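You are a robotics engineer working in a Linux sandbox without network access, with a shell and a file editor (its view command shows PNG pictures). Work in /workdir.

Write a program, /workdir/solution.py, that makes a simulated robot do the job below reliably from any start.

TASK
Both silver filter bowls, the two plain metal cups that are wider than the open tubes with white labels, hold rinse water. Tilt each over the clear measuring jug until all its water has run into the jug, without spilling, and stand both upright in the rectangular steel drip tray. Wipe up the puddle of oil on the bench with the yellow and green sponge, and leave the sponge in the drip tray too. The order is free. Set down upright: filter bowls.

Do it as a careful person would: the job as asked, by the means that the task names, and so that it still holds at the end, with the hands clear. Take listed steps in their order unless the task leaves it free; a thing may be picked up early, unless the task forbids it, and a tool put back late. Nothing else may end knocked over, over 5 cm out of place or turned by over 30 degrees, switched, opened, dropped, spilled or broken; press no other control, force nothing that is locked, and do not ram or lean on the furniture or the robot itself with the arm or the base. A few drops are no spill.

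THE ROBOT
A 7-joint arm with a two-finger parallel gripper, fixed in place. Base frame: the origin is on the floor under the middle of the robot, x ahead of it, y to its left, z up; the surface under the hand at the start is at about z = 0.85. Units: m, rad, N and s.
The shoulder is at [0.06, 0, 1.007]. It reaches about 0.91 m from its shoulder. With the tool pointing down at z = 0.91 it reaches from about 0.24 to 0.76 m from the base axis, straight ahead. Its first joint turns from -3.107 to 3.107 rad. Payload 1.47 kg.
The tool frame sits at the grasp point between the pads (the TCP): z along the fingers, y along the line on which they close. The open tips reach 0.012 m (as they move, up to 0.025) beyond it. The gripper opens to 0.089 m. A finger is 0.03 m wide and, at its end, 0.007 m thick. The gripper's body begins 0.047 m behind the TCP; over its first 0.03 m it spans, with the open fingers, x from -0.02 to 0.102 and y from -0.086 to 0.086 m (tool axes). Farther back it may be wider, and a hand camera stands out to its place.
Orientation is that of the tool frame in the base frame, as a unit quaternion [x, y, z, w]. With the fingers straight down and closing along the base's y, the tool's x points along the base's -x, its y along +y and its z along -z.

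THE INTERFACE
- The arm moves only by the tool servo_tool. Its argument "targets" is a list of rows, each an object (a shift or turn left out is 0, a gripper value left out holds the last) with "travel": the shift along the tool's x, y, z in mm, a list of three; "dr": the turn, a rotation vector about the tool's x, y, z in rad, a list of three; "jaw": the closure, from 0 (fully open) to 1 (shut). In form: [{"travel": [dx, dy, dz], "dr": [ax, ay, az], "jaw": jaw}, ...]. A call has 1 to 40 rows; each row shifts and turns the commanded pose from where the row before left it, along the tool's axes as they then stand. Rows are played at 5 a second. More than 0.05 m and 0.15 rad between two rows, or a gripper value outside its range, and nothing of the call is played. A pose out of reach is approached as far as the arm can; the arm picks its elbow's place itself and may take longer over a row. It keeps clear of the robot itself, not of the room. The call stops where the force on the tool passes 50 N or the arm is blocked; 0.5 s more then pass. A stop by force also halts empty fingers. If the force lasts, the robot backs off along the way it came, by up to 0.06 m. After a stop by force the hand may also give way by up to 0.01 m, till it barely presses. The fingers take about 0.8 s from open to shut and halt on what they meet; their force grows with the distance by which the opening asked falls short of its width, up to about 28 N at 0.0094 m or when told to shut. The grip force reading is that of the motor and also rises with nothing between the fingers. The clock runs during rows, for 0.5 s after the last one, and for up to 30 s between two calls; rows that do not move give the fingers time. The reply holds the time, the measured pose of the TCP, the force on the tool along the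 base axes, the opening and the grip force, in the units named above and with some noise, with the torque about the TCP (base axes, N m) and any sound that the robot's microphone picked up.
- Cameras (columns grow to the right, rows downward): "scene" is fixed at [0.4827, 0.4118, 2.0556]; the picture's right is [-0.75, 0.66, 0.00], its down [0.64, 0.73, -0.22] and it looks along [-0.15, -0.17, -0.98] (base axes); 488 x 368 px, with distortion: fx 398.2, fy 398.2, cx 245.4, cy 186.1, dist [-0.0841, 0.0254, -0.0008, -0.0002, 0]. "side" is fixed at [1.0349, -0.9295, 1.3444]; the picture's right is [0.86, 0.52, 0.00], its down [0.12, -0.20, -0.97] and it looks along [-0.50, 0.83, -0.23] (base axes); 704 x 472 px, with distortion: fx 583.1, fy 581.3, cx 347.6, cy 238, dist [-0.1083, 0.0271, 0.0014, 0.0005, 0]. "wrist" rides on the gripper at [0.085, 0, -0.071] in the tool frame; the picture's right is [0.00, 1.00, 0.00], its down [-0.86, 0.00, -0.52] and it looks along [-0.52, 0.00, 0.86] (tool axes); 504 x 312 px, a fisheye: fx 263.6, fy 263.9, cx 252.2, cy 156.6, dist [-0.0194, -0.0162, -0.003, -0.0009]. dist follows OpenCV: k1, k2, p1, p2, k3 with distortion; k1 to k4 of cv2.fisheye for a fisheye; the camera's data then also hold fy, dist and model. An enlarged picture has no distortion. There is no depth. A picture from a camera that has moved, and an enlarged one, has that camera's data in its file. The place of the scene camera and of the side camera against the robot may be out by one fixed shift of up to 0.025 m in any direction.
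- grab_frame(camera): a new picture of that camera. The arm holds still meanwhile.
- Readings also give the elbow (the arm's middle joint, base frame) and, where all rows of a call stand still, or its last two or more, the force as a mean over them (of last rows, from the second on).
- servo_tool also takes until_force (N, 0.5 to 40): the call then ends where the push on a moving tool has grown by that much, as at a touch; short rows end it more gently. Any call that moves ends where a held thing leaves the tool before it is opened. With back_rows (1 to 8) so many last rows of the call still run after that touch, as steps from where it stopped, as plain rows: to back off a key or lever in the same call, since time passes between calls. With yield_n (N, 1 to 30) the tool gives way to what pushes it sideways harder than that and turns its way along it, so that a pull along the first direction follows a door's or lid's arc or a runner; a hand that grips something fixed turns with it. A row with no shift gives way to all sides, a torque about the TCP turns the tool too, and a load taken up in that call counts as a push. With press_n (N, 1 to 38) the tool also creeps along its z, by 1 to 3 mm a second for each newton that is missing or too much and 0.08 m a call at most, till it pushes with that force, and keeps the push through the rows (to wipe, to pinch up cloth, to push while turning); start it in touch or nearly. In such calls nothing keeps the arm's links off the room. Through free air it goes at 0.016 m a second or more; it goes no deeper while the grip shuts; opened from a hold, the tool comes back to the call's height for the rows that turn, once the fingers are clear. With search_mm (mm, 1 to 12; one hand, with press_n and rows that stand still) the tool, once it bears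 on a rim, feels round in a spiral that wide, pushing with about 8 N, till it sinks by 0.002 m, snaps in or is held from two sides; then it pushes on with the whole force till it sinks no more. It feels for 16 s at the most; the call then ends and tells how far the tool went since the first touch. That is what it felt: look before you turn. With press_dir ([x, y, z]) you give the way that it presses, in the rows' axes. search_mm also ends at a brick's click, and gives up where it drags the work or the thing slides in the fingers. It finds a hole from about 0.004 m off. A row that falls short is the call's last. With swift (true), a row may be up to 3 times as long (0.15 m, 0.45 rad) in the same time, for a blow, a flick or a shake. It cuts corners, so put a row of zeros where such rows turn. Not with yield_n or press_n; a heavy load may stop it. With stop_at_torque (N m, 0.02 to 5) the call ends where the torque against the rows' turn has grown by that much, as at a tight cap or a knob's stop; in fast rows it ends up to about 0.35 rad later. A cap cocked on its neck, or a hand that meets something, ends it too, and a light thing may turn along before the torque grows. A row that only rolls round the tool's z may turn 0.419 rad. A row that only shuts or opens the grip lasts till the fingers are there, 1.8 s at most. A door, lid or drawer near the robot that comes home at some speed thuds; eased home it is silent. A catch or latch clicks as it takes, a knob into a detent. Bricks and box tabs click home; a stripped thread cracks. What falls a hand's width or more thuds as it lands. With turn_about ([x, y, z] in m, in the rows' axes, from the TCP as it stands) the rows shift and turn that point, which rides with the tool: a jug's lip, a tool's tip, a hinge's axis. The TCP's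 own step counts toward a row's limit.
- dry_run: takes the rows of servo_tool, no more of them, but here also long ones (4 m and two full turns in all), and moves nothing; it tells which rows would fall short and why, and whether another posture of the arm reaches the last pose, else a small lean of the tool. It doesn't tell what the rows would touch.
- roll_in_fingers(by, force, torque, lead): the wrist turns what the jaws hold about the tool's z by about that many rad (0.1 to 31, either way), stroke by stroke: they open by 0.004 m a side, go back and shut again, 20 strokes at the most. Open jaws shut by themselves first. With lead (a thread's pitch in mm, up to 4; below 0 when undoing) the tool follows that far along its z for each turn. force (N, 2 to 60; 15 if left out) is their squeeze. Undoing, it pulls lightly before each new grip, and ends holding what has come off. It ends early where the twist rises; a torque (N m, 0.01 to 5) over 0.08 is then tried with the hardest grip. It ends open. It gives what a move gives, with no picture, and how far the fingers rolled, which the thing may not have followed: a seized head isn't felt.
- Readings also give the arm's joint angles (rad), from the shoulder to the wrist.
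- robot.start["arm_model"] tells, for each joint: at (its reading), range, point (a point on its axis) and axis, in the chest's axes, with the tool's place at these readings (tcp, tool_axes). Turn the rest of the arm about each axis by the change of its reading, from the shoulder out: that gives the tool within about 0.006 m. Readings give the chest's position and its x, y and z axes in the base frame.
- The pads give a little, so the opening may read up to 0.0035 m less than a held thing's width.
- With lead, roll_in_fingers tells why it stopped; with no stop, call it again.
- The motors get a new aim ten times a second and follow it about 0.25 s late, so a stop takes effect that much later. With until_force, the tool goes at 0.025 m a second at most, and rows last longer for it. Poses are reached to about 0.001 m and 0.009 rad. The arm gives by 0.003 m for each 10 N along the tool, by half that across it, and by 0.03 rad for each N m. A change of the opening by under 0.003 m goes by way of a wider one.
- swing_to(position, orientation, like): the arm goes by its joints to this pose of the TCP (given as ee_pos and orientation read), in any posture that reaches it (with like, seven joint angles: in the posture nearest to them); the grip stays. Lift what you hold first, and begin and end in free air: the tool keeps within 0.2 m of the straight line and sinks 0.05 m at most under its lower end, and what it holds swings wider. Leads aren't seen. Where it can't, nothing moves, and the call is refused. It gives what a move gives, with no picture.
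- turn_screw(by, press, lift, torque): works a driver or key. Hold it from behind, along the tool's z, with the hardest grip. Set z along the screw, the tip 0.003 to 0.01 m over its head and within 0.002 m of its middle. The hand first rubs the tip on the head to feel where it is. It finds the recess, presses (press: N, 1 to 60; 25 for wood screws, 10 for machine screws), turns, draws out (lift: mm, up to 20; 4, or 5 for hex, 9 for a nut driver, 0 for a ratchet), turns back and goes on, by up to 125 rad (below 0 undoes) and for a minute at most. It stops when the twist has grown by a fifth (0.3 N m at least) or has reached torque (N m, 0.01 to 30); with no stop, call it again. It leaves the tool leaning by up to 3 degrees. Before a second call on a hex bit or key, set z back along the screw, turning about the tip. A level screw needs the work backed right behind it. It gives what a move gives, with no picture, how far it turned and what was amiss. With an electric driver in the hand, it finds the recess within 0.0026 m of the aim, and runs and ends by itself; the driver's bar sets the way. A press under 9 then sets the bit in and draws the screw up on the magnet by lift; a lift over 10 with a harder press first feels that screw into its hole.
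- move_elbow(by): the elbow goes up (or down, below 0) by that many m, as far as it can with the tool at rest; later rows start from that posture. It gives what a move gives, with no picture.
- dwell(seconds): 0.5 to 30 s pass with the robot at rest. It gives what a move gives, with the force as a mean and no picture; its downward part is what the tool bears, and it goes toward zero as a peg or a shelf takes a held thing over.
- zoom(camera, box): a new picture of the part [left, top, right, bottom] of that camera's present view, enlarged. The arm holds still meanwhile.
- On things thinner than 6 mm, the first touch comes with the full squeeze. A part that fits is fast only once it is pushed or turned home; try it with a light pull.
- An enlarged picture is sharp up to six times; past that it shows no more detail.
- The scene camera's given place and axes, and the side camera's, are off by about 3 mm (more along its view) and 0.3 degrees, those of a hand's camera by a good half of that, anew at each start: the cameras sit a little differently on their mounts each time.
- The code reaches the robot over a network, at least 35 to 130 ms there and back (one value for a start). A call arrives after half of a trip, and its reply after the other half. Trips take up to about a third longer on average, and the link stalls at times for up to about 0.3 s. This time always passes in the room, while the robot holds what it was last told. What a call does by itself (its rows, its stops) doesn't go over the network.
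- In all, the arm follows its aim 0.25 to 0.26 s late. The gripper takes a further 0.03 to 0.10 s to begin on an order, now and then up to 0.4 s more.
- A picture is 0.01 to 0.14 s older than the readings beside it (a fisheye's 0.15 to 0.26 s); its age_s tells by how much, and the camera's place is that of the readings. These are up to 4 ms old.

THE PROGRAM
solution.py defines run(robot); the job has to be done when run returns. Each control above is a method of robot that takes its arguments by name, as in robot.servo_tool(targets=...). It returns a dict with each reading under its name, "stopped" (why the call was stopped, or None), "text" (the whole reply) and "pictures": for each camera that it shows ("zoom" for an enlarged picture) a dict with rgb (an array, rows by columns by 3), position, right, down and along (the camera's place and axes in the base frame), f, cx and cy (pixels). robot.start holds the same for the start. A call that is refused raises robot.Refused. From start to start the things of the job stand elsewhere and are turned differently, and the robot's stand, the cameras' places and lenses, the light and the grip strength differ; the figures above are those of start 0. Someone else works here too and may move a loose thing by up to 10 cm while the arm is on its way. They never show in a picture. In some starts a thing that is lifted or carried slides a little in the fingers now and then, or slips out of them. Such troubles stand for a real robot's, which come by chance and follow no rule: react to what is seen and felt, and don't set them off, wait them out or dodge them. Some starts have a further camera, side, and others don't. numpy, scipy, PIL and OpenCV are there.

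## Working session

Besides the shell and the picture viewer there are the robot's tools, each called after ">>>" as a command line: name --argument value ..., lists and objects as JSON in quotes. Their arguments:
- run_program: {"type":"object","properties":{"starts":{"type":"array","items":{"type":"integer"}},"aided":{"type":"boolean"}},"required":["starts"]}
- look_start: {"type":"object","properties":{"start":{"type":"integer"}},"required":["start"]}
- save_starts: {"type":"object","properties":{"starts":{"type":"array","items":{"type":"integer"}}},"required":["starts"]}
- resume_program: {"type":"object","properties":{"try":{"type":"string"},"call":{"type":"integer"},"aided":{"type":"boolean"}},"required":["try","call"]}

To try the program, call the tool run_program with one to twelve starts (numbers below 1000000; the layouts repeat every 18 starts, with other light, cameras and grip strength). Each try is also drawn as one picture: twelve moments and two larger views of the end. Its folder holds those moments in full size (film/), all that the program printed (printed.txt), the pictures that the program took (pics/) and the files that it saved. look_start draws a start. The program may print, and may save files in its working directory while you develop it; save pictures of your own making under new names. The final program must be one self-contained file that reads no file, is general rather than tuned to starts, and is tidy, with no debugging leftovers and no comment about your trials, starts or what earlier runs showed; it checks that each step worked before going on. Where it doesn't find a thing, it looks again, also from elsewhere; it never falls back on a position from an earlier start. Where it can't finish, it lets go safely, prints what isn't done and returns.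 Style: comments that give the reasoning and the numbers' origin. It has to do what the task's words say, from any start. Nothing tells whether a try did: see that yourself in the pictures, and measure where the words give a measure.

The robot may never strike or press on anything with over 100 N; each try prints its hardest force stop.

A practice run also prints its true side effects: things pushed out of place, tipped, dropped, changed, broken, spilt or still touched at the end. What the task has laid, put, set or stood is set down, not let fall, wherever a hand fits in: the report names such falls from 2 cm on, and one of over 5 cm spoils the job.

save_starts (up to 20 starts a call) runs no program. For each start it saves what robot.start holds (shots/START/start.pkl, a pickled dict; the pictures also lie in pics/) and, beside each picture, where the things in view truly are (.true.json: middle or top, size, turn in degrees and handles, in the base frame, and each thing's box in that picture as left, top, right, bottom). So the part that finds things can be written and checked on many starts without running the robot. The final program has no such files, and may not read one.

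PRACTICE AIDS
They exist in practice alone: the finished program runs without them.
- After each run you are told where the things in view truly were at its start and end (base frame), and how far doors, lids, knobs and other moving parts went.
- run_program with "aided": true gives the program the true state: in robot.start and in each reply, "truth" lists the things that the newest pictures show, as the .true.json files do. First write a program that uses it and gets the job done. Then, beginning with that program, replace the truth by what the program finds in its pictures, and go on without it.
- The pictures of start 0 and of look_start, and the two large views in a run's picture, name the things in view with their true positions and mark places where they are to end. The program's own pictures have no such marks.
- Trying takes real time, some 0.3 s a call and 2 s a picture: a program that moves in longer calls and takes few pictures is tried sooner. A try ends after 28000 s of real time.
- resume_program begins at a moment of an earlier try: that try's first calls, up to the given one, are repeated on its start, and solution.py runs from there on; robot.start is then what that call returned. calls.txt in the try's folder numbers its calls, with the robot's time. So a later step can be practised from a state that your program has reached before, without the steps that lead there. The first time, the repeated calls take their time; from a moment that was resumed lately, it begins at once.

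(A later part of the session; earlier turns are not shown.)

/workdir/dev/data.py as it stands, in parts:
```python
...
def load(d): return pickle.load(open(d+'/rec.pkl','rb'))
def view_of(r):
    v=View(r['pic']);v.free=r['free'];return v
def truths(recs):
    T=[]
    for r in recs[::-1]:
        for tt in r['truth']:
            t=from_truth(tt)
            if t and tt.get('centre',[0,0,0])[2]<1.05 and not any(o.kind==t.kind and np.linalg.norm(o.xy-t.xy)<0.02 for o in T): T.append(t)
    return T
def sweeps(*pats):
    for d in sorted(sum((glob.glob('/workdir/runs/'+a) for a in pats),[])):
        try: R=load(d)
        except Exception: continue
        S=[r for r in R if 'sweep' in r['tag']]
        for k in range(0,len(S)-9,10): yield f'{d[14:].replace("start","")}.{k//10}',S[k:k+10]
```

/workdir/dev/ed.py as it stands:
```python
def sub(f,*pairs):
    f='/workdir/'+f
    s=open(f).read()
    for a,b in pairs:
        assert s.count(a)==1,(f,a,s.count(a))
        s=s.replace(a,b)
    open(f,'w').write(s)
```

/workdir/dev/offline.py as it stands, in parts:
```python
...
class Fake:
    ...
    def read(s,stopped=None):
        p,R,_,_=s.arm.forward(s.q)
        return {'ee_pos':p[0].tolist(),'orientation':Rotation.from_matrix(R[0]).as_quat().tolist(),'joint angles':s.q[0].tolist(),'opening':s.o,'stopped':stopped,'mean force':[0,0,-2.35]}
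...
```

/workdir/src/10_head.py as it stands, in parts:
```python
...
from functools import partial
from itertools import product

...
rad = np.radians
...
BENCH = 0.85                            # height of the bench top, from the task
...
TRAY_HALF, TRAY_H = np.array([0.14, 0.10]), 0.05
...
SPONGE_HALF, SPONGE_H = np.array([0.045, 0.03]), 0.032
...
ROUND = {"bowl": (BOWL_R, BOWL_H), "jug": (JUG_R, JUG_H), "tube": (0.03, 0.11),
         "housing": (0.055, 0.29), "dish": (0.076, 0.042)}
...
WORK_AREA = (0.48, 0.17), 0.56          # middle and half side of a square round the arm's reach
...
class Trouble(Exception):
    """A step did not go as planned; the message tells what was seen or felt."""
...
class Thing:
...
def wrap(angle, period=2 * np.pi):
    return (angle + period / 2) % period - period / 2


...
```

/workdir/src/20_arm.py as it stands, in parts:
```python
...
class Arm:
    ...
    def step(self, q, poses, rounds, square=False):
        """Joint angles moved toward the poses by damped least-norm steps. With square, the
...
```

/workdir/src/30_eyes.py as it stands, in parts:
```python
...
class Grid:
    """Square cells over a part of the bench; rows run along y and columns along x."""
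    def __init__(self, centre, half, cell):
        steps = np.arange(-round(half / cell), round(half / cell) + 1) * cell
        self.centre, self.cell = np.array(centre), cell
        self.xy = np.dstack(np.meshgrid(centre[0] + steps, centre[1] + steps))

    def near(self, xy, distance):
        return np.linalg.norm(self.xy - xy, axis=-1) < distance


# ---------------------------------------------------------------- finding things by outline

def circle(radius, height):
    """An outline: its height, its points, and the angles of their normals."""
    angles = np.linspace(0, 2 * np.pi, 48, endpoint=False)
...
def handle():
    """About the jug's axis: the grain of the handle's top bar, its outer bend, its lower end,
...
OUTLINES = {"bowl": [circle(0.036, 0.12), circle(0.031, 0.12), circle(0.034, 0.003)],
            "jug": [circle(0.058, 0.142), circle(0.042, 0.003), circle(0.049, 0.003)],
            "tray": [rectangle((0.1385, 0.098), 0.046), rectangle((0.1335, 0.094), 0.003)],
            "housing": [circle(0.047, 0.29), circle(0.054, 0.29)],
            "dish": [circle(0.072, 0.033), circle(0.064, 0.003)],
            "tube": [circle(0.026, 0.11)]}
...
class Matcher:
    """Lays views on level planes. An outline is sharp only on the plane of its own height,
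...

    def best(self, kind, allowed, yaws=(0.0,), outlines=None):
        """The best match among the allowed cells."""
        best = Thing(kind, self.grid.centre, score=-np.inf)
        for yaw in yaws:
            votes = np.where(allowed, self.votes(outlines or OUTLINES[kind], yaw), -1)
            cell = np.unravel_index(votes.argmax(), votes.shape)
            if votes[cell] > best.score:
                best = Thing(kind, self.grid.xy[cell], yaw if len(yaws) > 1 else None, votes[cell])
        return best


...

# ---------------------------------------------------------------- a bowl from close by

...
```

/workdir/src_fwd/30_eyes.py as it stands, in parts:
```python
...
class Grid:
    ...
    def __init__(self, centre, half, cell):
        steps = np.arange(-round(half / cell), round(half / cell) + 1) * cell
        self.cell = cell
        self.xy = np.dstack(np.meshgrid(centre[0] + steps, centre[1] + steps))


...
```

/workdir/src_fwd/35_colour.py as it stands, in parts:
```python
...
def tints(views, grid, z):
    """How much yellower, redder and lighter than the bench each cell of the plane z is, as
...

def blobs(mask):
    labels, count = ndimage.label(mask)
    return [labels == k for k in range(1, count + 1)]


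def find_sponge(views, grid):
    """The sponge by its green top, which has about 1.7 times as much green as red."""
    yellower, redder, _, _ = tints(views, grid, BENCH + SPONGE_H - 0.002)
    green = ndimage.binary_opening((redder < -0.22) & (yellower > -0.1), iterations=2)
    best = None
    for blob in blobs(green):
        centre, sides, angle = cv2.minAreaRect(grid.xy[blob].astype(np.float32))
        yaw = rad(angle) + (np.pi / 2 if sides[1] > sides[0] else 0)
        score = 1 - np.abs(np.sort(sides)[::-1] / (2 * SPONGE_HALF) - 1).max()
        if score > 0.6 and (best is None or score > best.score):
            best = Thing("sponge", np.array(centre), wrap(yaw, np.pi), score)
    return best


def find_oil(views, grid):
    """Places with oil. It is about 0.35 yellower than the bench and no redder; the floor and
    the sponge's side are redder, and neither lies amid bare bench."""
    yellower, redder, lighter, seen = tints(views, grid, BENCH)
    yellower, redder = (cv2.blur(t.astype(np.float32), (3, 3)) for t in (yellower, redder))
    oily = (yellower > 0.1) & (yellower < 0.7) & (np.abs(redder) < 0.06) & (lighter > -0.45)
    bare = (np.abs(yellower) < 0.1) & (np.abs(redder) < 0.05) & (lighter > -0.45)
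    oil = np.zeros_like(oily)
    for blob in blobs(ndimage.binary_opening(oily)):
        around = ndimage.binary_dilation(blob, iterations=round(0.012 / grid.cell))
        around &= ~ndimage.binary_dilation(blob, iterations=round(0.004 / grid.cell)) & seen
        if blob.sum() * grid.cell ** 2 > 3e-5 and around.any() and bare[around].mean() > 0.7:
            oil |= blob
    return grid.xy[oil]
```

```bash
cd /workdir && cat dev/aided.py dev/lib.py dev/data.py dev/ed.py dev/t17.py dev/offline.py dev/lg.py dev/recm.py
```

```text
import pickle
NAMES={'filter bowl':'bowl','measuring jug':'jug','drip tray':'tray','sponge':'sponge','filter housing':'housing','metal sleeve':'tube','steel parts dish':'dish'}
def from_truth(t):
    k=NAMES.get(t['name'])
    if not k: return None
    xy=np.array(t.get('centre',t.get('top'))[:2]);yaw=None
    if k in('jug','tray'): yaw=rad(t['yaw'])
    if k=='jug': xy=xy-0.012*heading(yaw)
    if k=='sponge':
        if 'corners' not in t: return None
        c=np.array(t['corners'])[:,:2];e=max([c[1]-c[0],c[2]-c[1]],key=np.linalg.norm);yaw=np.arctan2(e[1],e[0])
    return Thing(k,xy,yaw)
class Spy:
    def __init__(s,robot): s.robot=robot;s.start=robot.start;s.Refused=robot.Refused;s.truth=[];s.n=0;s.log=[]
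    def __getattr__(s,name):
        def call(**k):
            r=getattr(s.robot,name)(**k);s.n+=1
            if 'truth' in r: s.truth=r['truth']
            s.log.append((s.n,name,{a:b for a,b in k.items() if a!='targets'},{a:b for a,b in r.items() if a!='pictures'}))
            if 'ee_pos' in r:
                ex=[l for l in r['text'].split('\n') if l and not l.startswith(('clock','ee_pos','orient','force','mean force','wrist_t','opening','grip_f','joint','elbow','chest','stopped in row'))]
                if (ex and name!='grab_frame') or (r['stopped'] and 'as much' not in r['stopped']): print('#',s.n,name,r['clock'],r['ee_pos'],r['opening'],r['stopped'],str(ex)[:200])
            return r
        return call
class Aided(Job):
    def __init__(s,robot):
        super().__init__(Spy(robot));s.rec=[];s.tag='';s.lasthold=None
    def view(s):
        v=super().view();import sys
        tag='/'.join(sys._getframe(k).f_code.co_name for k in (3,2,1))
        s.rec.append(dict(tag=tag,pic=v.picture,free=v.free,truth=s.robot.truth,reading={k:x for k,x in s.hand.reading.items() if k not in('pictures','truth')},n=s.robot.n,hold=s.hold and dict(vars(s.hold)),pose=s.hand.pose.copy(),things=[(t.kind,t.xy,t.yaw) for t in s.things]));return v
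    def survey(s):
        k=len(s.rec);views=s.sweep();s.things=[];P=s.hand.pose[:3]
        for r in s.rec[k:][::-1]:
            for tt in r['truth']:
                t=from_truth(tt)
                if t and tt.get('centre',[0,0,0])[2]<1.05 and not any(o.kind==t.kind and np.linalg.norm(o.xy-t.xy)<0.02 for o in s.things): s.things.append(t)
        s.oil=find_oil(views,Grid((0.52,0.3),0.14,0.003)) if not s.wipes else s.oil;print('oil',len(s.oil),s.oil.mean(0).round(3) if len(s.oil) else '')
    def recheck(s,thing,within=0.02):
        s.view()
        c=[t for t in map(from_truth,s.robot.truth) if t and t.kind==thing.kind]
        t=min(c,key=lambda t:np.linalg.norm(t.xy-thing.xy),default=None)
        if t is None: print('no truth for',thing.kind);return
        d=np.linalg.norm(t.xy-thing.xy)
        if d>0.004: print('MOVED',thing.kind,thing.xy.round(3),t.xy,s.robot.n,s.hand.pose.round(2),s.rec[-1]['tag'])
        if d>within: raise Trouble('moved')
        thing.xy=t.xy
    def note(s,what,off,*more):
        if s.lasthold is None or s.lasthold[0] is not s.hold or np.abs(off-s.lasthold[1]).max()>1.6: print(what,s.robot.n,s.rec[-1]['tag'].split('/')[1],off.round(0),*more);s.lasthold=(s.hold,off)
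    def check_bowl(s):
        s.view();p,R=s.hand.measured()
        c=[t for t in s.robot.truth if t['name']=='filter bowl']
        t=min(c,key=lambda t:np.linalg.norm(np.array(t['centre'])-p),default=None)
        if t: s.note('hold',np.r_[(R.T@(t['centre']-p)-(s.hold.rim-0.06*s.hold.up))*1000,t['tilt']-np.degrees(np.arccos(np.clip((R@s.hold.up)[2],-1,1)))],round(np.degrees(s.hold.dip)),s.hand.opening)
        if s.hand.opening<0.06: s.hold=None;raise Trouble('bowl lost')
    def check_sponge(s):
        s.view();p,R=s.hand.measured()
        for t in s.robot.truth:
            if t['name']=='sponge':
                s.note('sponge',(R.T@(t['centre']-p))*1000,s.hand.opening,s.hand.reading['grip_force'])
                if np.linalg.norm(t['centre']-p)>0.06: s.hold=None;raise Trouble('sponge lost')
    def look_for_oil(s):
        c=s.oil.mean(0);v=s.look_from_above(c);s.oil=find_oil([v],Grid(c,0.12,0.002));print('oil left',len(s.oil))
    def run(s):
        for k in range(5):
            try:
                s.withdraw();s.survey()
                if not s.do_next(): print('DONE');return
                while s.do_next(): pass
            except Trouble as e:
                print('TROUBLE',s.robot.n,e);s.view()
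                for t in s.robot.truth:
                    if t['name'] in('filter bowl','sponge'): print('  ',t['name'],t['centre'],t.get('tilt'))
                if not s.hold: s.hand.set_opening(FULL_OPENING)
def run(robot):
    import sys;sys.stdout=open('out.txt','w',buffering=1)
    j=Aided(robot)
    try: j.run()
    finally: pickle.dump(j.rec,open('rec.pkl','wb'));pickle.dump(j.robot.log,open('log.pkl','wb'))
import glob,sys,pickle,time,json
exec(''.join(open(f).read() for f in sorted(glob.glob('/workdir/src/*.py')))+open('/workdir/dev/aided.py').read())
from lib import *
import common
def load(d): return pickle.load(open(d+'/rec.pkl','rb'))
def view_of(r):
    v=View(r['pic']);v.free=r['free'];return v
def truths(recs):
    T=[]
    for r in recs[::-1]:
        for tt in r['truth']:
            t=from_truth(tt)
            if t and tt.get('centre',[0,0,0])[2]<1.05 and not any(o.kind==t.kind and np.linalg.norm(o.xy-t.xy)<0.02 for o in T): T.append(t)
    return T
def sweeps(*pats):
    for d in sorted(sum((glob.glob('/workdir/runs/'+a) for a in pats),[])):
        try: R=load(d)
        except Exception: continue
        S=[r for r in R if 'sweep' in r['tag']]
        for k in range(0,len(S)-9,10): yield f'{d[14:].replace("start","")}.{k//10}',S[k:k+10]
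def sub(f,*pairs):
    f='/workdir/'+f
    s=open(f).read()
    for a,b in pairs:
        assert s.count(a)==1,(f,a,s.count(a))
        s=s.replace(a,b)
    open(f,'w').write(s)
from data import *
st={}
for name,S in sweeps(*sys.argv[1:]):
    t0=time.time();V=[view_of(r) for r in S];T=truths(S);F=find_outlined(V);sp=find_sponge(V,Grid(*WORK_AREA,0.003));F+=[sp] if sp else [];msg=''
    for t in T:
        f=min([f for f in F if f.kind==t.kind],key=lambda f:np.linalg.norm(f.xy-t.xy),default=None)
        if f is None or np.linalg.norm(f.xy-t.xy)>0.02: msg+=f' MISS {t.kind}{t.xy.round(2)}';continue
        st.setdefault(t.kind,[]).append((f.score,1000*np.linalg.norm(f.xy-t.xy),abs(np.degrees(wrap(f.yaw-t.yaw,np.pi))) if f.yaw is not None else 0))
    for f in F:
        if not any(t.kind==f.kind and np.linalg.norm(f.xy-t.xy)<0.02 for t in T) and not (f.kind=='tube' and f.xy[0]>0.75 and abs(f.xy[1])<0.13): msg+=f' FALSE {f.kind}{f.xy.round(2)} {f.score:.2f}'
    if msg or len(F)!=10: print(name,len(F),msg)
for k,v in st.items(): print(k,len(v),np.percentile(v,[0,50,100],axis=0).T.round(2).tolist())
print(time.time()-t0)
import warnings;warnings.simplefilter("ignore")
import traceback,sys,time,common,glob,builtins
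exec(''.join(open(f).read() for f in sorted(glob.glob('/workdir/src/*.py')))+open('/workdir/dev/aided.py').read())
class Fake:
    class Refused(Exception): pass
    def __init__(s,start):
        s.start=start;s.arm=Arm(start);s.q=np.array([start['joint angles']]);s.p=np.array(start['ee_pos']);s.R=Rotation.from_quat(start['orientation']).as_matrix();s.o=0.089;s.worst=1;s.job=None
    def read(s,stopped=None):
        p,R,_,_=s.arm.forward(s.q)
        return {'ee_pos':p[0].tolist(),'orientation':Rotation.from_matrix(R[0]).as_quat().tolist(),'joint angles':s.q[0].tolist(),'opening':s.o,'stopped':stopped,'mean force':[0,0,-2.35]}
    def servo_tool(s,targets,until_force=None,**k):
        if until_force: targets=targets[:-3]
        for t in targets:
            if 'jaw' in t: s.o=max(0.089*(1-t['jaw']),0.0715 if t['jaw']==1 else 0)
            s.p=s.p+s.R@np.array(t.get('travel',[0,0,0]))/1000;s.R=s.R@Rotation.from_rotvec(t.get('dr',[0,0,0])).as_matrix()
            e=Rotation.from_matrix(s.R@tool_axes(np.zeros(6)).T).as_euler('ZXY');s.q=s.arm.step(s.q,np.r_[s.p,e[0],e[2],e[1]][None],4)
            s.q=np.clip(s.q,*np.array(s.start['arm_model']['range']).T)
            g=s.arm.gaps(s.arm.forward(s.q),hand_spheres(s.o),solids([t for t in s.job.things if t.kind in('jug','housing','dish','tube','tray')]))[0];
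            if g.min()<s.worst: s.worst=g.min();s.which=(int(g.argmin())-len(g),s.job.log[-1] if s.job.log else '','<'.join(f.name for f in traceback.extract_stack()[::-1][3:7]),s.q[0].round(1).tolist() if VERB else '')
        return s.read('as much as was asked' if until_force else None)
    def dwell(s,seconds): return s.read()
    def swing_to(s,position,like,orientation):
        s.swings+=1;s.big=max(s.big,np.abs(s.q-like).max());s.q=np.array([like]);s.p=np.array(position);s.R=Rotation.from_quat(orientation).as_matrix();return s.read()
    swings=0;big=0
def why(arm,q_now,path,spheres,obstacles,names):
    q=arm.squared(q_now,path[0])[None];first=arm.gaps(arm.forward(q),spheres,obstacles)[0];least=np.minimum(0.003,first-0.002)
    path=np.array(path)
    for leg in range(len(path)-1):
        count=max(1,int(np.ceil((np.abs(path[leg+1]-path[leg])/[0.03,0.03,0.03,0.15,0.15,0.15]).max())))
        for share in np.linspace(0,1,count+1)[1:]:
            p=(1-share)*path[leg]+share*path[leg+1]
            m=arm.step(q,p[None],3,leg<6);l=arm.forward(m);jump=np.abs(m-q).max();q=m
            g=arm.gaps(l,spheres,obstacles)[0]
            sp=np.minimum(m-arm.limits[:,0],arm.limits[:,1]-m)[0]
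            if np.linalg.norm(l[0][0]-p[:3])>0.002: return f'{leg}:reach'
            if (g<=least).any(): i=(g-least).argmin();return f'{leg}:{names[i]}'
            if jump>0.6: return f'{leg}:jump'
            if sp.min()<0.08: return f'{leg}:j{sp.argmin()+1}'
            if arm.stretch-np.linalg.norm(l[2][0,4]-SHOULDER)<0.003: return f'{leg}:reach'
    return 'ok'
class Off(Job):
    def view(s): return None
    def recheck(s,*a,**k): pass
    def check_bowl(s): pass
    def check_sponge(s): pass
    def look_for_oil(s): s.look_from_above(s.oil.mean(0));s.oil=np.zeros((0,2))
    def rate(s,options,things=None,opening=None,travel=True):
        c=super().rate(options,things,opening,travel);s.c=c.copy();s.last=(options,s.things if things is None else things,opening);return c
    def choose(s,costs,purpose):
        try:
            i=super().choose(costs,purpose)
            if VERB and np.isfinite(costs).sum()<4: raise NoWay('few')
        except NoWay as e:
            s.log.append('NO-'+purpose.replace(' ','_'))
            if VERB:
                o,T,op=s.last;names=[]
                for t in T: names+=[t.kind]+(['handle'] if t.kind=='jug' else ['plate'] if t.kind=='housing' else [])
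                names+=['bench','mast','head','base','upper'];h=s.hand.pose
                builtins.print(purpose,[why(s.hand.arm,s.hand.joints,[h]+arc(h,p[0])+list(p[1:]),s.spheres(op or s.hand.opening),solids(T),names) for p in o[::1+len(o)//50]])
            if str(e)!='few': raise
        p=s.last[0][i][-1]
        if purpose!='look': s.log.append(f"{purpose.split()[0]}{purpose.split()[-1][0]}:{s.c[i]:.1f}/{np.isfinite(s.c).sum()}(a{np.degrees(p[3]-polar(p)[1]):.0f},d{np.degrees(p[4]):.0f})")
        return i
OFFS=[(0,0),(0,0),(1,-1),(1,-1),(0,0),(0,-2),(2,-2),(2,-2),(1,-1),(3,-1),(3,-1),(1,-1),(2,0),(2,-2),(2,0),(1,-1),(0,0),(0,0)]
OIL=[(.476,.335),(.476,.335),(.51,.3),(.51,.3),(.476,.335),(.501,.245),(.546,.26),(.546,.252),(.508,.301),(.582,.299),(.582,.303),(.52,.295),(.556,.333),(.544,.269),(.544,.337),(.531,.29),(.476,.336),(.476,.335)]
def world(n):
    T=[t for t in map(from_truth,common.truth(n)) if t]
    o=np.array(OFFS[n])*0.0355
    T+=[Thing('housing',np.array([0.7,0.227])+o),Thing('dish',np.array([0.347,0.574])+o)]+[Thing('tube',np.array(p)+o) for p in([0.795,0.039],[0.901,0.018],[0.88,0.117])]
    g=Grid(np.array(OIL[n]),0.05,0.003).xy.reshape(-1,2);oil=g[np.linalg.norm(g-g.mean(0),axis=1)<0.042]
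    return T,oil
def outline_pts(t):
    a=np.linspace(0,2*np.pi,40)
    if t.kind in('tray','sponge'):
        h=TRAY_HALF if t.kind=='tray' else SPONGE_HALF;d=heading(a);return from_local(d/np.abs(d).max(1,keepdims=True)*h,t.xy,t.yaw)
    p=t.xy+ROUND[t.kind][0]*heading(a)
    return np.r_[p,[t.xy+0.112*heading(t.yaw)]] if t.kind=='jug' else p
def perturb(T,oil,n,seed):
    rng=np.random.default_rng(seed);edge=0.43+0.0355*sum(OFFS[n])
    t=[t for t in T if t.kind in('bowl','jug','tray','sponge')][rng.integers(5)];xy=t.xy
    for _ in range(100):
        t.xy=xy+rng.uniform(0.04,0.1)*heading(rng.uniform(0,7));p=outline_pts(t)
        if min(f(p).min() for f,_ in solids([o for o in T if o is not t]))>0.02 and t.xy.sum()>min(xy.sum(),edge)-0.01 and np.linalg.norm(oil[:,None]-p,axis=-1).min()>0.01 and (t.kind=='tray' or not in_tray(t,[o for o in T if o.kind=='tray'][0])): break
    else: t.xy=xy
    return f'{t.kind}->{t.xy.round(2)}'
def trial(n,T,oil,tag=''):
    f=Fake(common.load(n));j=Off(f);f.job=j;j.things=T;j.oil=oil;j.log=[];t0=time.time();tr=0
    j.sweep()
    while True:
        try:
            if not j.do_next(): j.sweep();res='ok';break
        except Trouble as e:
            tr+=1;j.log.append('TROUBLE' if isinstance(e,NoWay) else f'TROUBLE {e}')
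            if tr>1: res='FAIL';break
            try: j.withdraw();j.sweep()
            except Trouble: res='FAIL';break
    builtins.print(n,tag,res,' '.join(j.log),f"gap{f.worst:+.3f} {f.which} sw{f.swings}/{f.big:.2f} {time.time()-t0:.0f}s",flush=True)
print=lambda *a,**k:None
VERB='-v' in sys.argv
if __name__=='__main__':
    for a in sys.argv[1:]:
        if a=='-v': continue
        n=int(a);T,oil=world(n%18);tag=f'#{n} '+perturb(T,oil,n%18,n) if n>=18 else ''
        trial(n%18,T,oil,tag)
import sys,pickle,numpy as np
d,a,b=sys.argv[1],int(sys.argv[2]),int(sys.argv[3])
names=sys.argv[4].split(',') if len(sys.argv)>4 else ['jug']
L=pickle.load(open(f'/workdir/runs/{d}/log.pkl','rb'))
for n,name,k,r in L:
    if a<=n<=b:
        s=f"{n} {name[:5]} t={r.get('clock')} p={r.get('ee_pos')} F={r.get('mean force',r.get('force'))} o={r.get('opening')} {r.get('stopped') or ''}"
        if name=='grab_frame':
            s=f"{n} grab "+' | '.join(f"{t['name'][-4:]} {np.round(t.get('centre',t.get('top')),3).tolist()} y{t.get('yaw')} t{t.get('tilt')}" for t in r.get('truth',[]) if any(x in t['name'] for x in names))
        print(s[:230])
from lib import *
# recm.py run cols scale i j k...
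R=pickle.load(open(f'/workdir/runs/{sys.argv[1]}/rec.pkl','rb'));cols=int(sys.argv[2]);sc=float(sys.argv[3])
if len(sys.argv)==4:
    print(' '.join(f"{i}:{r['tag'].split('/')[0][:9]}.{r['tag'].split('/')[1][:7]}" for i,r in enumerate(R)));sys.exit()
ims=[]
for i in map(int,sys.argv[4:]):
    r=R[i];im=r['pic']['rgb'][:,:,::-1].copy()
    cs,_=cv2.findContours(r['free'],cv2.RETR_LIST,cv2.CHAIN_APPROX_NONE);cv2.drawContours(im,cs,-1,(255,0,255),1)
    im=cv2.resize(im,None,fx=sc,fy=sc,interpolation=cv2.INTER_AREA);cv2.putText(im,f"{i} {r['tag'][:-5]}",(3,12),0,0.4,(0,255,255),1);ims.append(im)
while len(ims)%cols: ims.append(0*ims[0])
cv2.imwrite('m.png',np.vstack([np.hstack(ims[k:k+cols]) for k in range(0,len(ims),cols)]))
```

```bash
cd /workdir && ls runs | tr '\n' ' ' && cd dev && export OMP_NUM_THREADS=1 && python recm.py 016_start52 4 0.7 && python recm.py 016_start52 4 0.75 0 1 2 3 4 5 6 7 8 9 10 11 && cat t18.py t19.py t11.py t12.py
```

```text
002_start0 003_start8 004_start7 005_start7 006_start7 007_start7 008_start18 008_start19 008_start20 008_start21 008_start22 008_start23 008_start24 008_start25 008_start26 009_start27 009_start28 009_start29 009_start30 009_start31 009_start32 009_start33 009_start34 009_start35 010_start36 010_start37 010_start38 010_start39 010_start40 010_start41 010_start42 010_start43 010_start44 011_start0 012_start0 013_start0 014_start45 014_start48 015_start45 015_start46 015_start47 015_start49 015_start50 015_start51 015_start52 015_start53 016_start52 016_start53 016_start54 016_start55 016_start56 016_start57 0:survey.sweep 1:survey.sweep 2:survey.sweep 3:survey.sweep 4:survey.sweep 5:survey.sweep 6:survey.sweep 7:survey.sweep 8:survey.sweep 9:survey.sweep 10:look_at.look_fr 11:look_at.recheck 12:take_bowl.recheck 13:take_bowl.recheck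 14:take_bowl.recheck 15:take_bowl.recheck 16:take_bowl.check_b 17:look_at.look_fr 18:look_at.recheck 19:pour.check_b 20:pour.recheck 21:pour.check_b 22:look_at.look_fr 23:look_at.recheck 24:stand_bow.check_b 25:stand_bow.check_b 26:stand_bow.recheck 27:look_at.look_fr 28:look_at.recheck 29:take_spon.recheck 30:take_spon.recheck 31:take_spon.check_s 32:wipe.check_s 33:wipe.check_s 34:look_for_.look_fr 35:look_at.look_fr 36:look_at.recheck 37:look_at.look_fr 38:look_at.recheck 39:take_bowl.recheck 40:take_bowl.recheck 41:take_bowl.recheck 42:take_bowl.recheck 43:take_bowl.check_b 44:look_at.look_fr 45:look_at.recheck 46:pour.check_b 47:pour.recheck 48:pour.check_b 49:look_at.look_fr 50:look_at.recheck 51:stand_bow.check_b 52:stand_bow.check_b 53:stand_bow.recheck 54:survey.sweep 55:survey.sweep 56:survey.sweep 57:survey.sweep 58:survey.sweep 59:survey.sweep 60:survey.sweep 61:survey.sweep 62:survey.sweep 63:survey.sweep
from data import *
st={}
for d in sorted(glob.glob('/workdir/runs/01[56]_*')):
    R=load(d)
    for i,r in enumerate(R):
        tag=r['tag'].split('/')
        if not r['hold'] or 'rim' not in r['hold'] or r['reading']['opening']<0.06: continue
        if tag[1]!='check_bowl': continue
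        h=BowlHold(r['hold']['rim'],r['hold']['dip']);p=np.array(r['reading']['ee_pos']);A=Rotation.from_quat(r['reading']['orientation']).as_matrix();v=view_of(r);t0=time.time()
        rim,lean,sc=fit_bowl(v,p+A@h.rim,A@h.up,A[:,1],[(-0.012,0.012),(-0.003,0.003),(-0.048,0.015),rad([-25,25])])
        up=np.cos(lean)*(A@h.up)+np.sin(lean)*np.cross(A@h.up,A[:,1]);c=rim-0.06*up
        t=min([t for t in r['truth'] if t['name']=='filter bowl'],key=lambda t:np.linalg.norm(t['centre']-p))
        e=A.T@(c-t['centre'])*1000;et=np.degrees(np.arccos(up[2]))-t['tilt']
        st.setdefault('a',[]).append((sc,*np.abs(e),abs(et)))
        if np.abs(e).max()>6 or abs(et)>4 or sc<0.6: print(d[-11:],i,tag[0],e.round(),round(np.degrees(lean)),round(et),round(sc,2))
print(np.percentile(st['a'],[0,50,90,100],axis=0).T.round(2),time.time()-t0)
from data import *
ims=[]
for name,S in list(sweeps('016_start5[345]'))[1::2]+list(sweeps('015_start45'))[1:2]:
    V=[view_of(r) for r in S];t=[t for t in truths(S) if t.kind=='tray'][0];o=name
    for cell in (0.004,0.003):
      for on,outl in (('both',OUTLINES['tray']),('rim',OUTLINES['tray'][:1])):
        M=Matcher(V,Grid(*WORK_AREA,cell));Y=rad(np.arange(0,180,3));a=M.best('tray',M.grid.near(t.xy,0.012),Y,outl);b=M.best('tray',~M.grid.near(t.xy,0.012),Y,outl);o+=f' | {cell} {on} {a.score:.2f} {b.score:.2f}{b.xy.round(2)}'
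    print(o,'fine',round(locate(V,t,0.01).score,2))
    g=Grid(*WORK_AREA,0.004);y,r,l,seen=tints(V,g,BENCH);bare=(np.abs(y)<0.1)&(np.abs(r)<0.05)&(l>-0.45)&seen
    bare=ndimage.binary_opening(bare,iterations=3);big=max(blobs(bare),key=np.sum);hull=np.zeros(bare.shape,np.uint8);cv2.fillConvexPoly(hull,cv2.convexHull(np.argwhere(big)[:,::-1].astype(np.int32)),1)
    ims.append(np.dstack([hull*120,bare*120+big*100,np.clip(200+100*l,0,255)*seen]).astype(np.uint8))
cv2.imwrite('m.png',np.hstack(ims))
from data import *
stat={};rng=np.random.default_rng(0)
for d in sorted(glob.glob('/workdir/runs/016_*')+glob.glob('/workdir/runs/015_start5[01]')+glob.glob('/workdir/runs/015_start4[579]')):
    R=load(d);k=0
    for i,r in enumerate(R):
        tag=r['tag'].split('/')
        if tag[1]!='recheck': k=0;continue
        k+=1
        nxt=[x['tag'].split('/')[0] for x in R[i:] if not x['tag'].startswith('look_at')][0] if tag[0]=='look_at' else tag[0]
        kind={'take_bowl':'bowl','pour':'jug','stand_bowl':'tray' if tag[0]=='look_at' else 'bowl','take_sponge':None}.get(nxt,'tray' if r['hold'] and 'rim' not in r['hold'] else None)
        if tag[0]=='look_at' and r['hold'] and 'rim' not in r['hold']: kind='tray'
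        if kind is None or (tag[0]=='pour' and '016' not in d): continue
        T=[t for t in truths(R[max(i-1,0):i+1]) if t.kind==kind]
        if not T: continue
        aim=R[i+4]['pose'][:2] if nxt=='take_bowl' and tag[0]=='look_at' else R[i+max(0,5-k)]['pose'][:2] if nxt=='take_bowl' else r['pose'][:2]
        t=min(T,key=lambda t:np.linalg.norm(t.xy-aim));V=[view_of(r)]
        f=locate(V,replace(t,xy=t.xy+rng.normal(0,0.003,2)),0.015)
        fs=[locate(V,replace(t,xy=t.xy+rng.uniform(0.03,0.1)*heading(rng.uniform(0,7))),0.015).score for _ in range(4)]
        st=stat.setdefault((tag[0],k,kind,'' if not r['hold'] else 'B' if 'rim' in r['hold'] else 'S'),[[],[],[]]);st[0].append(f.score);st[1].append(np.linalg.norm(f.xy-t.xy)*1000);st[2]+=fs
for k,(a,e,f) in sorted(stat.items()): print(k,len(a),'true',np.percentile(a,[0,10,50]).round(2),'err',np.percentile(e,[50,90,100]).round(1),'false',np.percentile(f,[50,90,100]).round(2))
from data import *
out=[];st={}
for name,S in sweeps('010_*','016_*','015_*'):
    V=[view_of(r) for r in S];T=truths(S)
    for t in T:
        if t.kind in('jug','tray'):
            f=locate(V,t,0.015);st.setdefault(t.kind,[]).append((f.score,np.linalg.norm(f.xy-t.xy)*1000,abs(np.degrees(wrap(f.yaw-t.yaw)))))
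        if t.kind=='jug':
            h=find_handle(V,f);out.append(f'{np.degrees(wrap(h.yaw-t.yaw)):.0f}/{h.score:.2f}')
print(' '.join(out))
for k,v in st.items(): print(k,np.percentile(v,[0,50,100],axis=0).round(2).tolist())
```

View /workdir/dev/m.png

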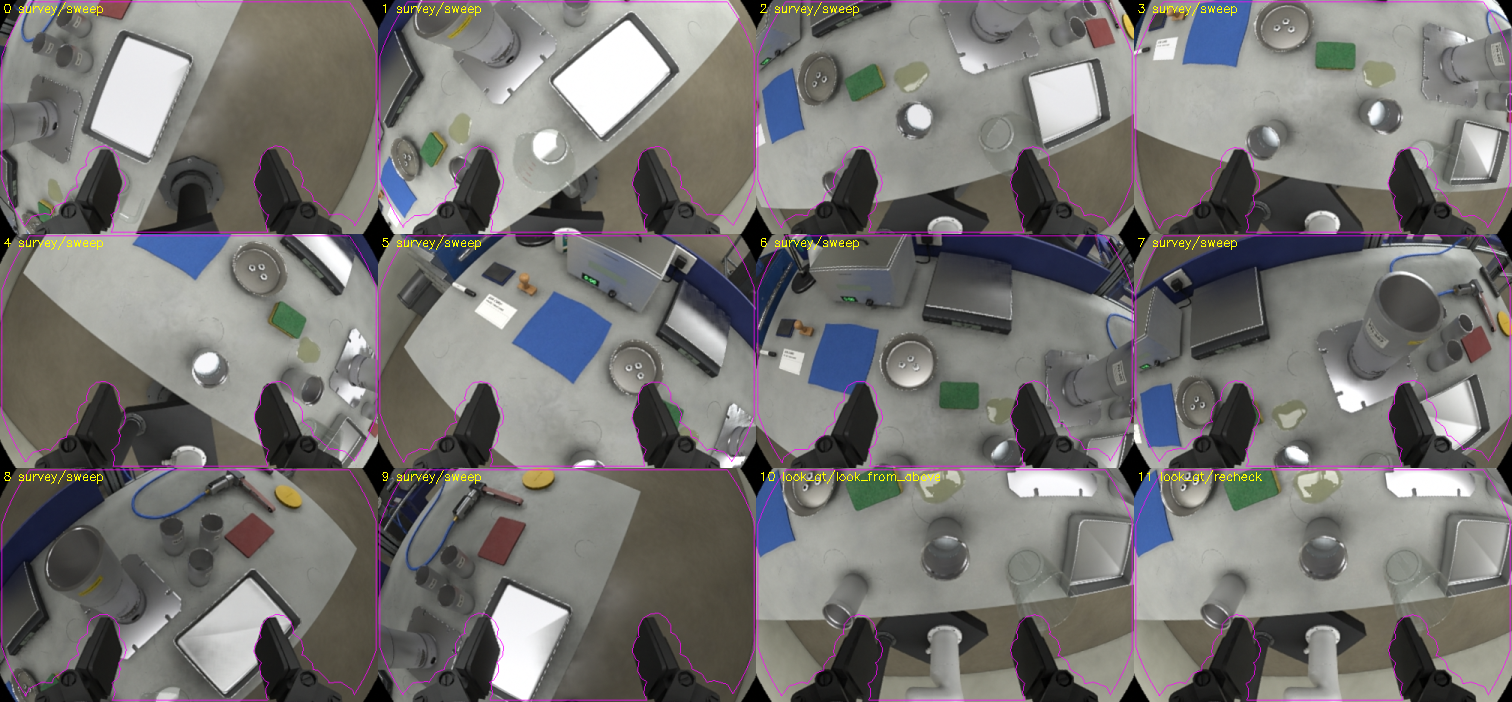

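```bash
cd /workdir && cp -r src src_aided && cd dev && export OMP_NUM_THREADS=1 && python - <<'EOF'
from ed import sub
s=open('/workdir/src/30_eyes.py').read()
a=s.index('    def best(self, kind, allowed');b=s.index('# ---------------------------------------------------------------- a bowl from close by')
s=s[:a]+'''    def matches(self, kind, allowed, yaws=(0.0,), outlines=None):
        """The matches among the allowed cells, the best first, each 5 cm from those before."""
        votes = np.array([self.votes(outlines or OUTLINES[kind], yaw) for yaw in yaws])
        while True:
            scores = np.where(allowed, votes.max(0), -1)
            row, column = np.unravel_index(scores.argmax(), scores.shape)
            yaw = yaws[votes[:, row, column].argmax()] if len(yaws) > 1 else None
            yield Thing(kind, self.grid.xy[row, column], yaw, scores[row, column])
            allowed = allowed & ~self.grid.near(self.grid.xy[row, column], 0.05)


def locate(views, thing, within):
    """The best match for the thing within that distance of its supposed place."""
    size = np.linalg.norm(TRAY_HALF) if thing.kind == "tray" else ROUND[thing.kind][0]
    grid = Grid(thing.xy, size + within + 0.01, 0.002)
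    yaws = thing.yaw + rad(np.arange(-4, 5)) if thing.kind == "tray" else (0.0,)
    found = next(Matcher(views, grid).matches(thing.kind, grid.near(thing.xy, within), yaws))
    return found if thing.kind == "tray" else replace(found, yaw=thing.yaw)


def find_handle(views, jug):
    """The heading of the jug's handle."""
    grid = Grid(jug.xy, 0.12, 0.002)
    yaws = rad(np.arange(0, 360, 3))
    return next(Matcher(views, grid).matches("jug", grid.near(jug.xy, 0.003), yaws, handle()))


def find_outlined(views, bench, bowls):
    """The tray and the round things that stand within the bench's outline, with so many bowls.
    The most distinct kinds are sought first, and each thing claims its place; so a bowl isn't
    taken for a tube, nor a tube's rim for a bowl's step."""
    coarse, fine = (Matcher(views, Grid(*WORK_AREA, cell)) for cell in (0.004, 0.002))
    # On the coarse grid any long straight edges pass for the tray; the fine one tells them apart.
    trays = coarse.matches("tray", coarse.grid.inside(bench), rad(np.arange(0, 180, 4)))
    tray = max((locate(views, next(trays), 0.012) for _ in range(6)), key=lambda t: t.score)
    things = [tray] if tray.score > 0.55 else []
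    free = fine.grid.inside(bench)
    # How many there are, and a score between those of true and of chance matches.
    for kind, count, least in (("housing", 1, 0.5), ("dish", 1, 0.45), ("bowl", bowls, 0.45),
                               ("jug", 1, 0.35), ("tube", 3, 0.45)):
        for thing in islice(fine.matches(kind, free), count):
            if thing.score > least:
                things.append(thing)
                free = free & ~fine.grid.near(thing.xy, ROUND[kind][0] + 0.025)
    return things


'''+s[b:]
open('/workdir/src/30_eyes.py','w').write(s)
sub('src/30_eyes.py',('''        return np.linalg.norm(self.xy - xy, axis=-1) < distance
''','''        return np.linalg.norm(self.xy - xy, axis=-1) < distance

    def inside(self, corners):
        """The cells within a convex outline."""
        cells = np.rint((corners - self.xy[0, 0]) / self.cell).astype(np.int32)
        return cv2.fillConvexPoly(np.zeros(self.xy.shape[:2], np.uint8), cells, 1) > 0
'''),("        self.centre, self.cell = np.array(centre), cell\n","        self.cell = cell\n"))
sub('src/10_head.py',("from itertools import product","from itertools import islice, product"))
s=open('/workdir/src/35_colour.py').read()
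a=s.index('def blobs(mask)')
s=s[:a]+'''def blobs(mask):
    """The connected parts of a mask, the largest first."""
    labels, count = ndimage.label(mask)
    return sorted((labels == k for k in range(1, count + 1)), key=np.sum, reverse=True)


def is_bare(yellower, redder, lighter, seen):
    """Cells of the bench's own grey; a shadow may take a third of its light."""
    return seen & (np.abs(yellower) < 0.1) & (np.abs(redder) < 0.05) & (lighter > -0.45)


def find_bench(views):
    """The corners of the bench's outline: the convex hull of the largest bare stretch."""
    grid = Grid(*WORK_AREA, 0.004)
    bare = blobs(ndimage.binary_opening(is_bare(*tints(views, grid, BENCH)), iterations=3))
    if not bare:
        raise Trouble("the bench isn't seen")
    return cv2.convexHull(grid.xy[bare[0]].astype(np.float32))[:, 0]


def is_green(yellower, redder):
    """The sponge's top has about 1.7 times as much green as red; the cloth is bluer."""
    return (redder < -0.22) & (yellower > -0.1)


def find_sponge(views, grid):
    """The sponge by its green top, scored by how well that has its size; or None."""
    green = is_green(*tints(views, grid, BENCH + SPONGE_H - 0.002)[:2])
    best = None
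    for blob in blobs(ndimage.binary_opening(green, iterations=2)):
        centre, sides, angle = cv2.minAreaRect(grid.xy[blob].astype(np.float32))
        yaw = rad(angle) + (np.pi / 2 if sides[1] > sides[0] else 0)
        score = 1 - np.abs(np.sort(sides)[::-1] / (2 * SPONGE_HALF) - 1).max()
        if score > 0.6 and (best is None or score > best.score):
            best = Thing("sponge", np.array(centre), wrap(yaw, np.pi), score)
    return best


def find_oil(views, grid):
    """Patches of oil as arrays of places, the largest first. Oil is about 0.35 yellower than
    the bench and no redder; the floor and the sponge's side are redder, and neither lies amid
    bare bench."""
    yellower, redder, lighter, seen = tints(views, grid, BENCH)
    yellower, redder = (cv2.blur(t.astype(np.float32), (3, 3)) for t in (yellower, redder))
    oily = (yellower > 0.1) & (yellower < 0.7) & (np.abs(redder) < 0.06) & (lighter > -0.45)
    bare, patches = is_bare(yellower, redder, lighter, seen), []
    for blob in blobs(ndimage.binary_opening(oily)):
        around = ndimage.binary_dilation(blob, iterations=round(0.012 / grid.cell))
        around &= ~ndimage.binary_dilation(blob, iterations=round(0.004 / grid.cell)) & seen
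        if blob.sum() * grid.cell ** 2 > 3e-5 and around.any() and bare[around].mean() > 0.7:
            patches.append(grid.xy[blob])
    return patches
'''
open('/workdir/src/35_colour.py','w').write(s)
EOF
cat > t17.py <<'EOF'
from data import *
st={}
for name,S in sweeps(*sys.argv[1:]):
    t0=time.time();V=[view_of(r) for r in S];T=truths(S);F=find_outlined(V,find_bench(V),2);sp=find_sponge(V,Grid(*WORK_AREA,0.003));F+=[sp] if sp else [];msg=''
    for t in T:
        f=min([f for f in F if f.kind==t.kind],key=lambda f:np.linalg.norm(f.xy-t.xy),default=None)
        if f is None or np.linalg.norm(f.xy-t.xy)>0.02: msg+=f' MISS {t.kind}{t.xy.round(2)}';continue
        st.setdefault(t.kind,[]).append((f.score,1000*np.linalg.norm(f.xy-t.xy),abs(np.degrees(wrap(f.yaw-t.yaw,np.pi))) if f.yaw is not None else 0))
    for f in F:
        if not any(t.kind==f.kind and np.linalg.norm(f.xy-t.xy)<0.02 for t in T) and not (f.kind=='tube' and f.xy[0]>0.75 and abs(f.xy[1])<0.13): msg+=f' FALSE {f.kind}{f.xy.round(2)} {f.score:.2f}'
    O=find_oil(V,Grid(*WORK_AREA,0.003))
    print(name,len(F),msg,'oil',[(len(o),o.mean(0).round(2).tolist()) for o in O[:4]])
for k,v in st.items(): print(k,len(v),np.percentile(v,[0,50,100],axis=0).T.round(2).tolist())
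print(time.time()-t0)
EOF
(python t17.py '010_*' '015_start4*' > a.txt 2>&1 &  python t17.py '016_*' '015_start5[01]' > b.txt 2>&1; wait; cat a.txt b.txt)
```

```text
010_36.0 10  oil [(502, [0.48, 0.34])]
010_37.0 10  oil [(485, [0.48, 0.33])]
010_38.0 10  oil [(493, [0.51, 0.3])]
010_39.0 9  oil [(505, [0.51, 0.3]), (76, [0.42, 0.55])]
010_40.0 9  oil [(480, [0.48, 0.34])]
010_41.0 9  oil [(460, [0.47, 0.26]), (37, [0.87, -0.01])]
010_42.0 9  oil [(492, [0.55, 0.26]), (66, [0.57, -0.22])]
010_43.0 9  oil [(497, [0.54, 0.26]), (22, [0.64, -0.32])]
010_44.0 10  oil [(500, [0.51, 0.3])]
015_45.0 9  oil [(501, [0.58, 0.3])]
015_45.1 9  oil []
015_46.0 10  oil [(499, [0.58, 0.3]), (5, [1.04, 0.06])]
015_46.1 9  MISS bowl[0.6  0.17] oil [(507, [0.58, 0.3])]
015_46.2 9  MISS bowl[0.6  0.17] oil [(497, [0.58, 0.3])]
015_46.3 9  MISS bowl[0.59 0.16] oil [(493, [0.58, 0.3])]
015_46.4 9  MISS bowl[0.59 0.16] oil [(495, [0.58, 0.3])]
015_47.0 10  oil [(480, [0.51, 0.3]), (28, [0.51, -0.16])]
015_47.1 8  MISS bowl[0.26 0.2 ] oil [(512, [0.51, 0.3])]
015_47.2 10  oil [(21, [0.6, -0.29])]
015_47.3 10  oil []
015_49.0 10  oil [(526, [0.55, 0.26]), (5, [0.43, 0.55])]
015_49.1 9  oil [(533, [0.55, 0.26])]
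015_49.2 10  oil [(8, [0.86, 0.23]), (5, [0.96, -0.01])]
015_49.3 10  oil [(16, [0.88, 0.21])]
015_49.4 10  oil [(33, [0.87, 0.21])]
bowl 45 [[0.52, 0.64, 0.78], [1.0, 3.0, 8.06], [0.0, 0.0, 0.0]]
jug 25 [[0.5, 0.61, 0.78], [0.7, 2.88, 7.92], [0.0, 0.0, 0.0]]
tray 25 [[0.64, 0.94, 1.09], [1.41, 3.16, 7.07], [0.0, 0.0, 1.0]]
sponge 23 [[0.89, 0.92, 0.96], [0.5, 2.33, 5.33], [0.0, 0.5, 2.19]]
housing 25 [[0.8, 0.92, 1.07], [1.0, 1.41, 4.24], [0.0, 0.0, 0.0]]
tube 18 [[0.75, 0.94, 1.23], [1.0, 3.0, 4.47], [0.0, 0.0, 0.0]]
dish 25 [[0.61, 0.68, 0.76], [2.83, 5.39, 9.0], [0.0, 0.0, 0.0]]
8.546564102172852
015_50.0 10  oil [(499, [0.54, 0.34])]
015_50.1 10  oil []
015_51.0 10  oil [(492, [0.51, 0.3]), (12, [0.74, -0.39]), (8, [0.41, 0.57])]
015_51.1 9  oil [(508, [0.51, 0.3])]
015_51.2 10  oil []
016_52.0 10  oil [(502, [0.47, 0.34])]
016_52.1 10  oil []
016_53.0 10  oil [(515, [0.47, 0.33])]
016_53.1 10  oil []
016_54.0 10  oil [(506, [0.47, 0.34]), (10, [0.83, 0.12])]
016_54.1 10  oil [(20, [0.83, 0.12])]
016_55.0 10  oil [(504, [0.47, 0.34]), (11, [0.33, 0.57])]
016_55.1 10  oil [(5, [0.37, 0.59])]
016_56.0 10  oil [(497, [0.51, 0.3])]
016_56.1 10  oil [(66, [0.73, -0.38]), (8, [0.41, 0.57])]
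016_57.0 10  oil [(516, [0.51, 0.3]), (5, [0.9, 0.04])]
016_57.1 10  oil []
bowl 34 [[0.48, 0.68, 0.81], [1.0, 2.91, 5.1], [0.0, 0.0, 0.0]]
jug 17 [[0.45, 0.57, 0.7], [0.73, 2.57, 6.68], [0.0, 0.0, 0.0]]
tray 17 [[0.7, 0.87, 0.99], [1.0, 2.0, 4.24], [0.0, 0.0, 1.0]]
sponge 16 [[0.89, 0.93, 0.97], [0.12, 2.95, 7.36], [0.0, 0.47, 1.37]]
dish 17 [[0.65, 0.68, 0.76], [0.0, 7.0, 9.22], [0.0, 0.0, 0.0]]
housing 17 [[0.81, 0.87, 1.02], [1.41, 2.83, 3.61], [0.0, 0.0, 0.0]]
tube 25 [[0.45, 0.9, 1.18], [1.0, 3.16, 5.39], [0.0, 0.0, 0.0]]
7.669078350067139
```

```bash
cd /workdir && grep -h "sponge" runs/016_*/out.txt runs/015_*/out.txt runs/015_*/printed.txt 2>/dev/null | cut -c1-150 | head -50; cd dev; python - <<'EOF'
import pickle,glob
for d in sorted(glob.glob('/workdir/runs/016_*')):
    L=pickle.load(open(d+'/log.pkl','rb'))
    print(d[-6:],[(k['until_force'],r['ee_pos'][2],r['force'][2]) for n,name,k,r in L if 'until_force' in k])
print([r for n,name,k,r in L if 'until_force' in k][0]['text'])
for d in sorted(glob.glob('/workdir/runs/015_*')):
    L=pickle.load(open(d+'/log.pkl','rb'))
    for n,name,k,r in L:
        if r.get('stopped') and 'as much' not in r['stopped']: print(d[-6:],n,r['stopped'],r['opening'])
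EOF
python recm.py 016_start52 4 0.75 27 29 30 31 32 33 34 36 12 13 14 15
```

```text
sponge 139 check_sponge [ 1.  0. 25.] 0.0476 5.1
   sponge [0.566, 0.434, 0.866] None
   sponge [0.566, 0.434, 0.866] None
   sponge [0.566, 0.434, 0.866] None
   sponge [0.566, 0.434, 0.866] None
   sponge [0.566, 0.434, 0.866] None
sponge 60 check_sponge [-2.  0. 24.] 0.0472 5.6
   sponge [0.396, 0.349, 1.101] None
TROUBLE 345 there is no clear way to take the sponge
   sponge [0.665, -0.126, 0.87] None
sponge 147 check_sponge [ 1. -1. 27.] 0.0476 4.7
   sponge [0.415, 0.311, 1.1] None
TROUBLE 354 there is no clear way to take the sponge
   sponge [0.76, -0.182, 0.87] None
TROUBLE 402 there is no clear way to take the sponge
   sponge [0.76, -0.182, 0.87] None
TROUBLE 451 there is no clear way to take the sponge
   sponge [0.76, -0.182, 0.87] None
sponge 59 check_sponge [-2. -1. 27.] 0.0479 5.1
sponge 142 check_sponge [ 0. -0. 27.] 0.0475 4.6
   sponge [0.518, 0.335, 1.099] None
   sponge [0.403, 0.431, 0.866] None
sponge 197 check_sponge [ 1. -0. 26.] 0.0474 5.5
sponge 376 check_sponge [ 1. -1. 22.] 0.0476 5.5
   sponge [0.622, -0.067, 1.105] None
sponge 490 check_sponge [ 2.  0. 22.] 0.0478 5.8
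   sponge [0.622, -0.065, 1.105] None
sponge 60 check_sponge [ 0.  0. 25.] 0.0478 5.2
   sponge [0.683, -0.094, 0.87] None
tart52 [(3, 0.9486, -0.4), (3, 0.8876, 1.3), (2, 0.8924, 1.1), (3, 0.9534, -0.4)]
tart53 [(3, 0.8893, 1.7), (2, 0.8952, 0.9), (3, 0.9434, -0.3), (3, 0.9422, 0.4)]
tart54 [(3, 0.89, 2.2), (2, 0.8955, 0.5), (3, 0.9464, -0.3), (3, 0.9363, 1.1)]
tart55 [(3, 0.8905, 1.8), (2, 0.8958, 2.0), (3, 0.9467, -1.4), (3, 0.942, -0.4)]
tart56 [(3, 0.9445, 0.0), (3, 0.8909, 1.2), (2, 0.8956, 0.5), (3, 0.9444, 0.3)]
tart57 [(3, 0.9445, -0.6), (3, 0.9442, -0.4), (3, 0.8894, 2.0), (2, 0.8945, 0.3)]
clock: 144.8
ee_pos: [0.6917, -0.1982, 0.9445]
orientation: [0.673, -0.543, 0.389, 0.316]
force: [-0.1, -0.2, -0.6]
wrist_torque: [0.05, 0.0, -0.02]
opening: 0.0722
grip_force: 27.7
joint angles: [0.014, 0.555, -0.066, 1.625, -1.213, 1.072, 2.021]
elbow: [0.2566, 0.0009, 1.2296]
joints allow a turn about the tool's z of: [1.047, -5.061]
chest position: [-0.0, -0.0001, 1.0068]
chest axes: [[1.0, 0.0, 0.0], [0.0, 1.0, 0.0], [0.0, 0.0, 1.0]]
stopped in row 6: the force on the tool changed by as much as was asked; the commanded pose now lies on the row's line, as far along as the tool got
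tart46 99 stopped in row 12: the held thing left the tool; the commanded pose is now the measured one 0.0001
```

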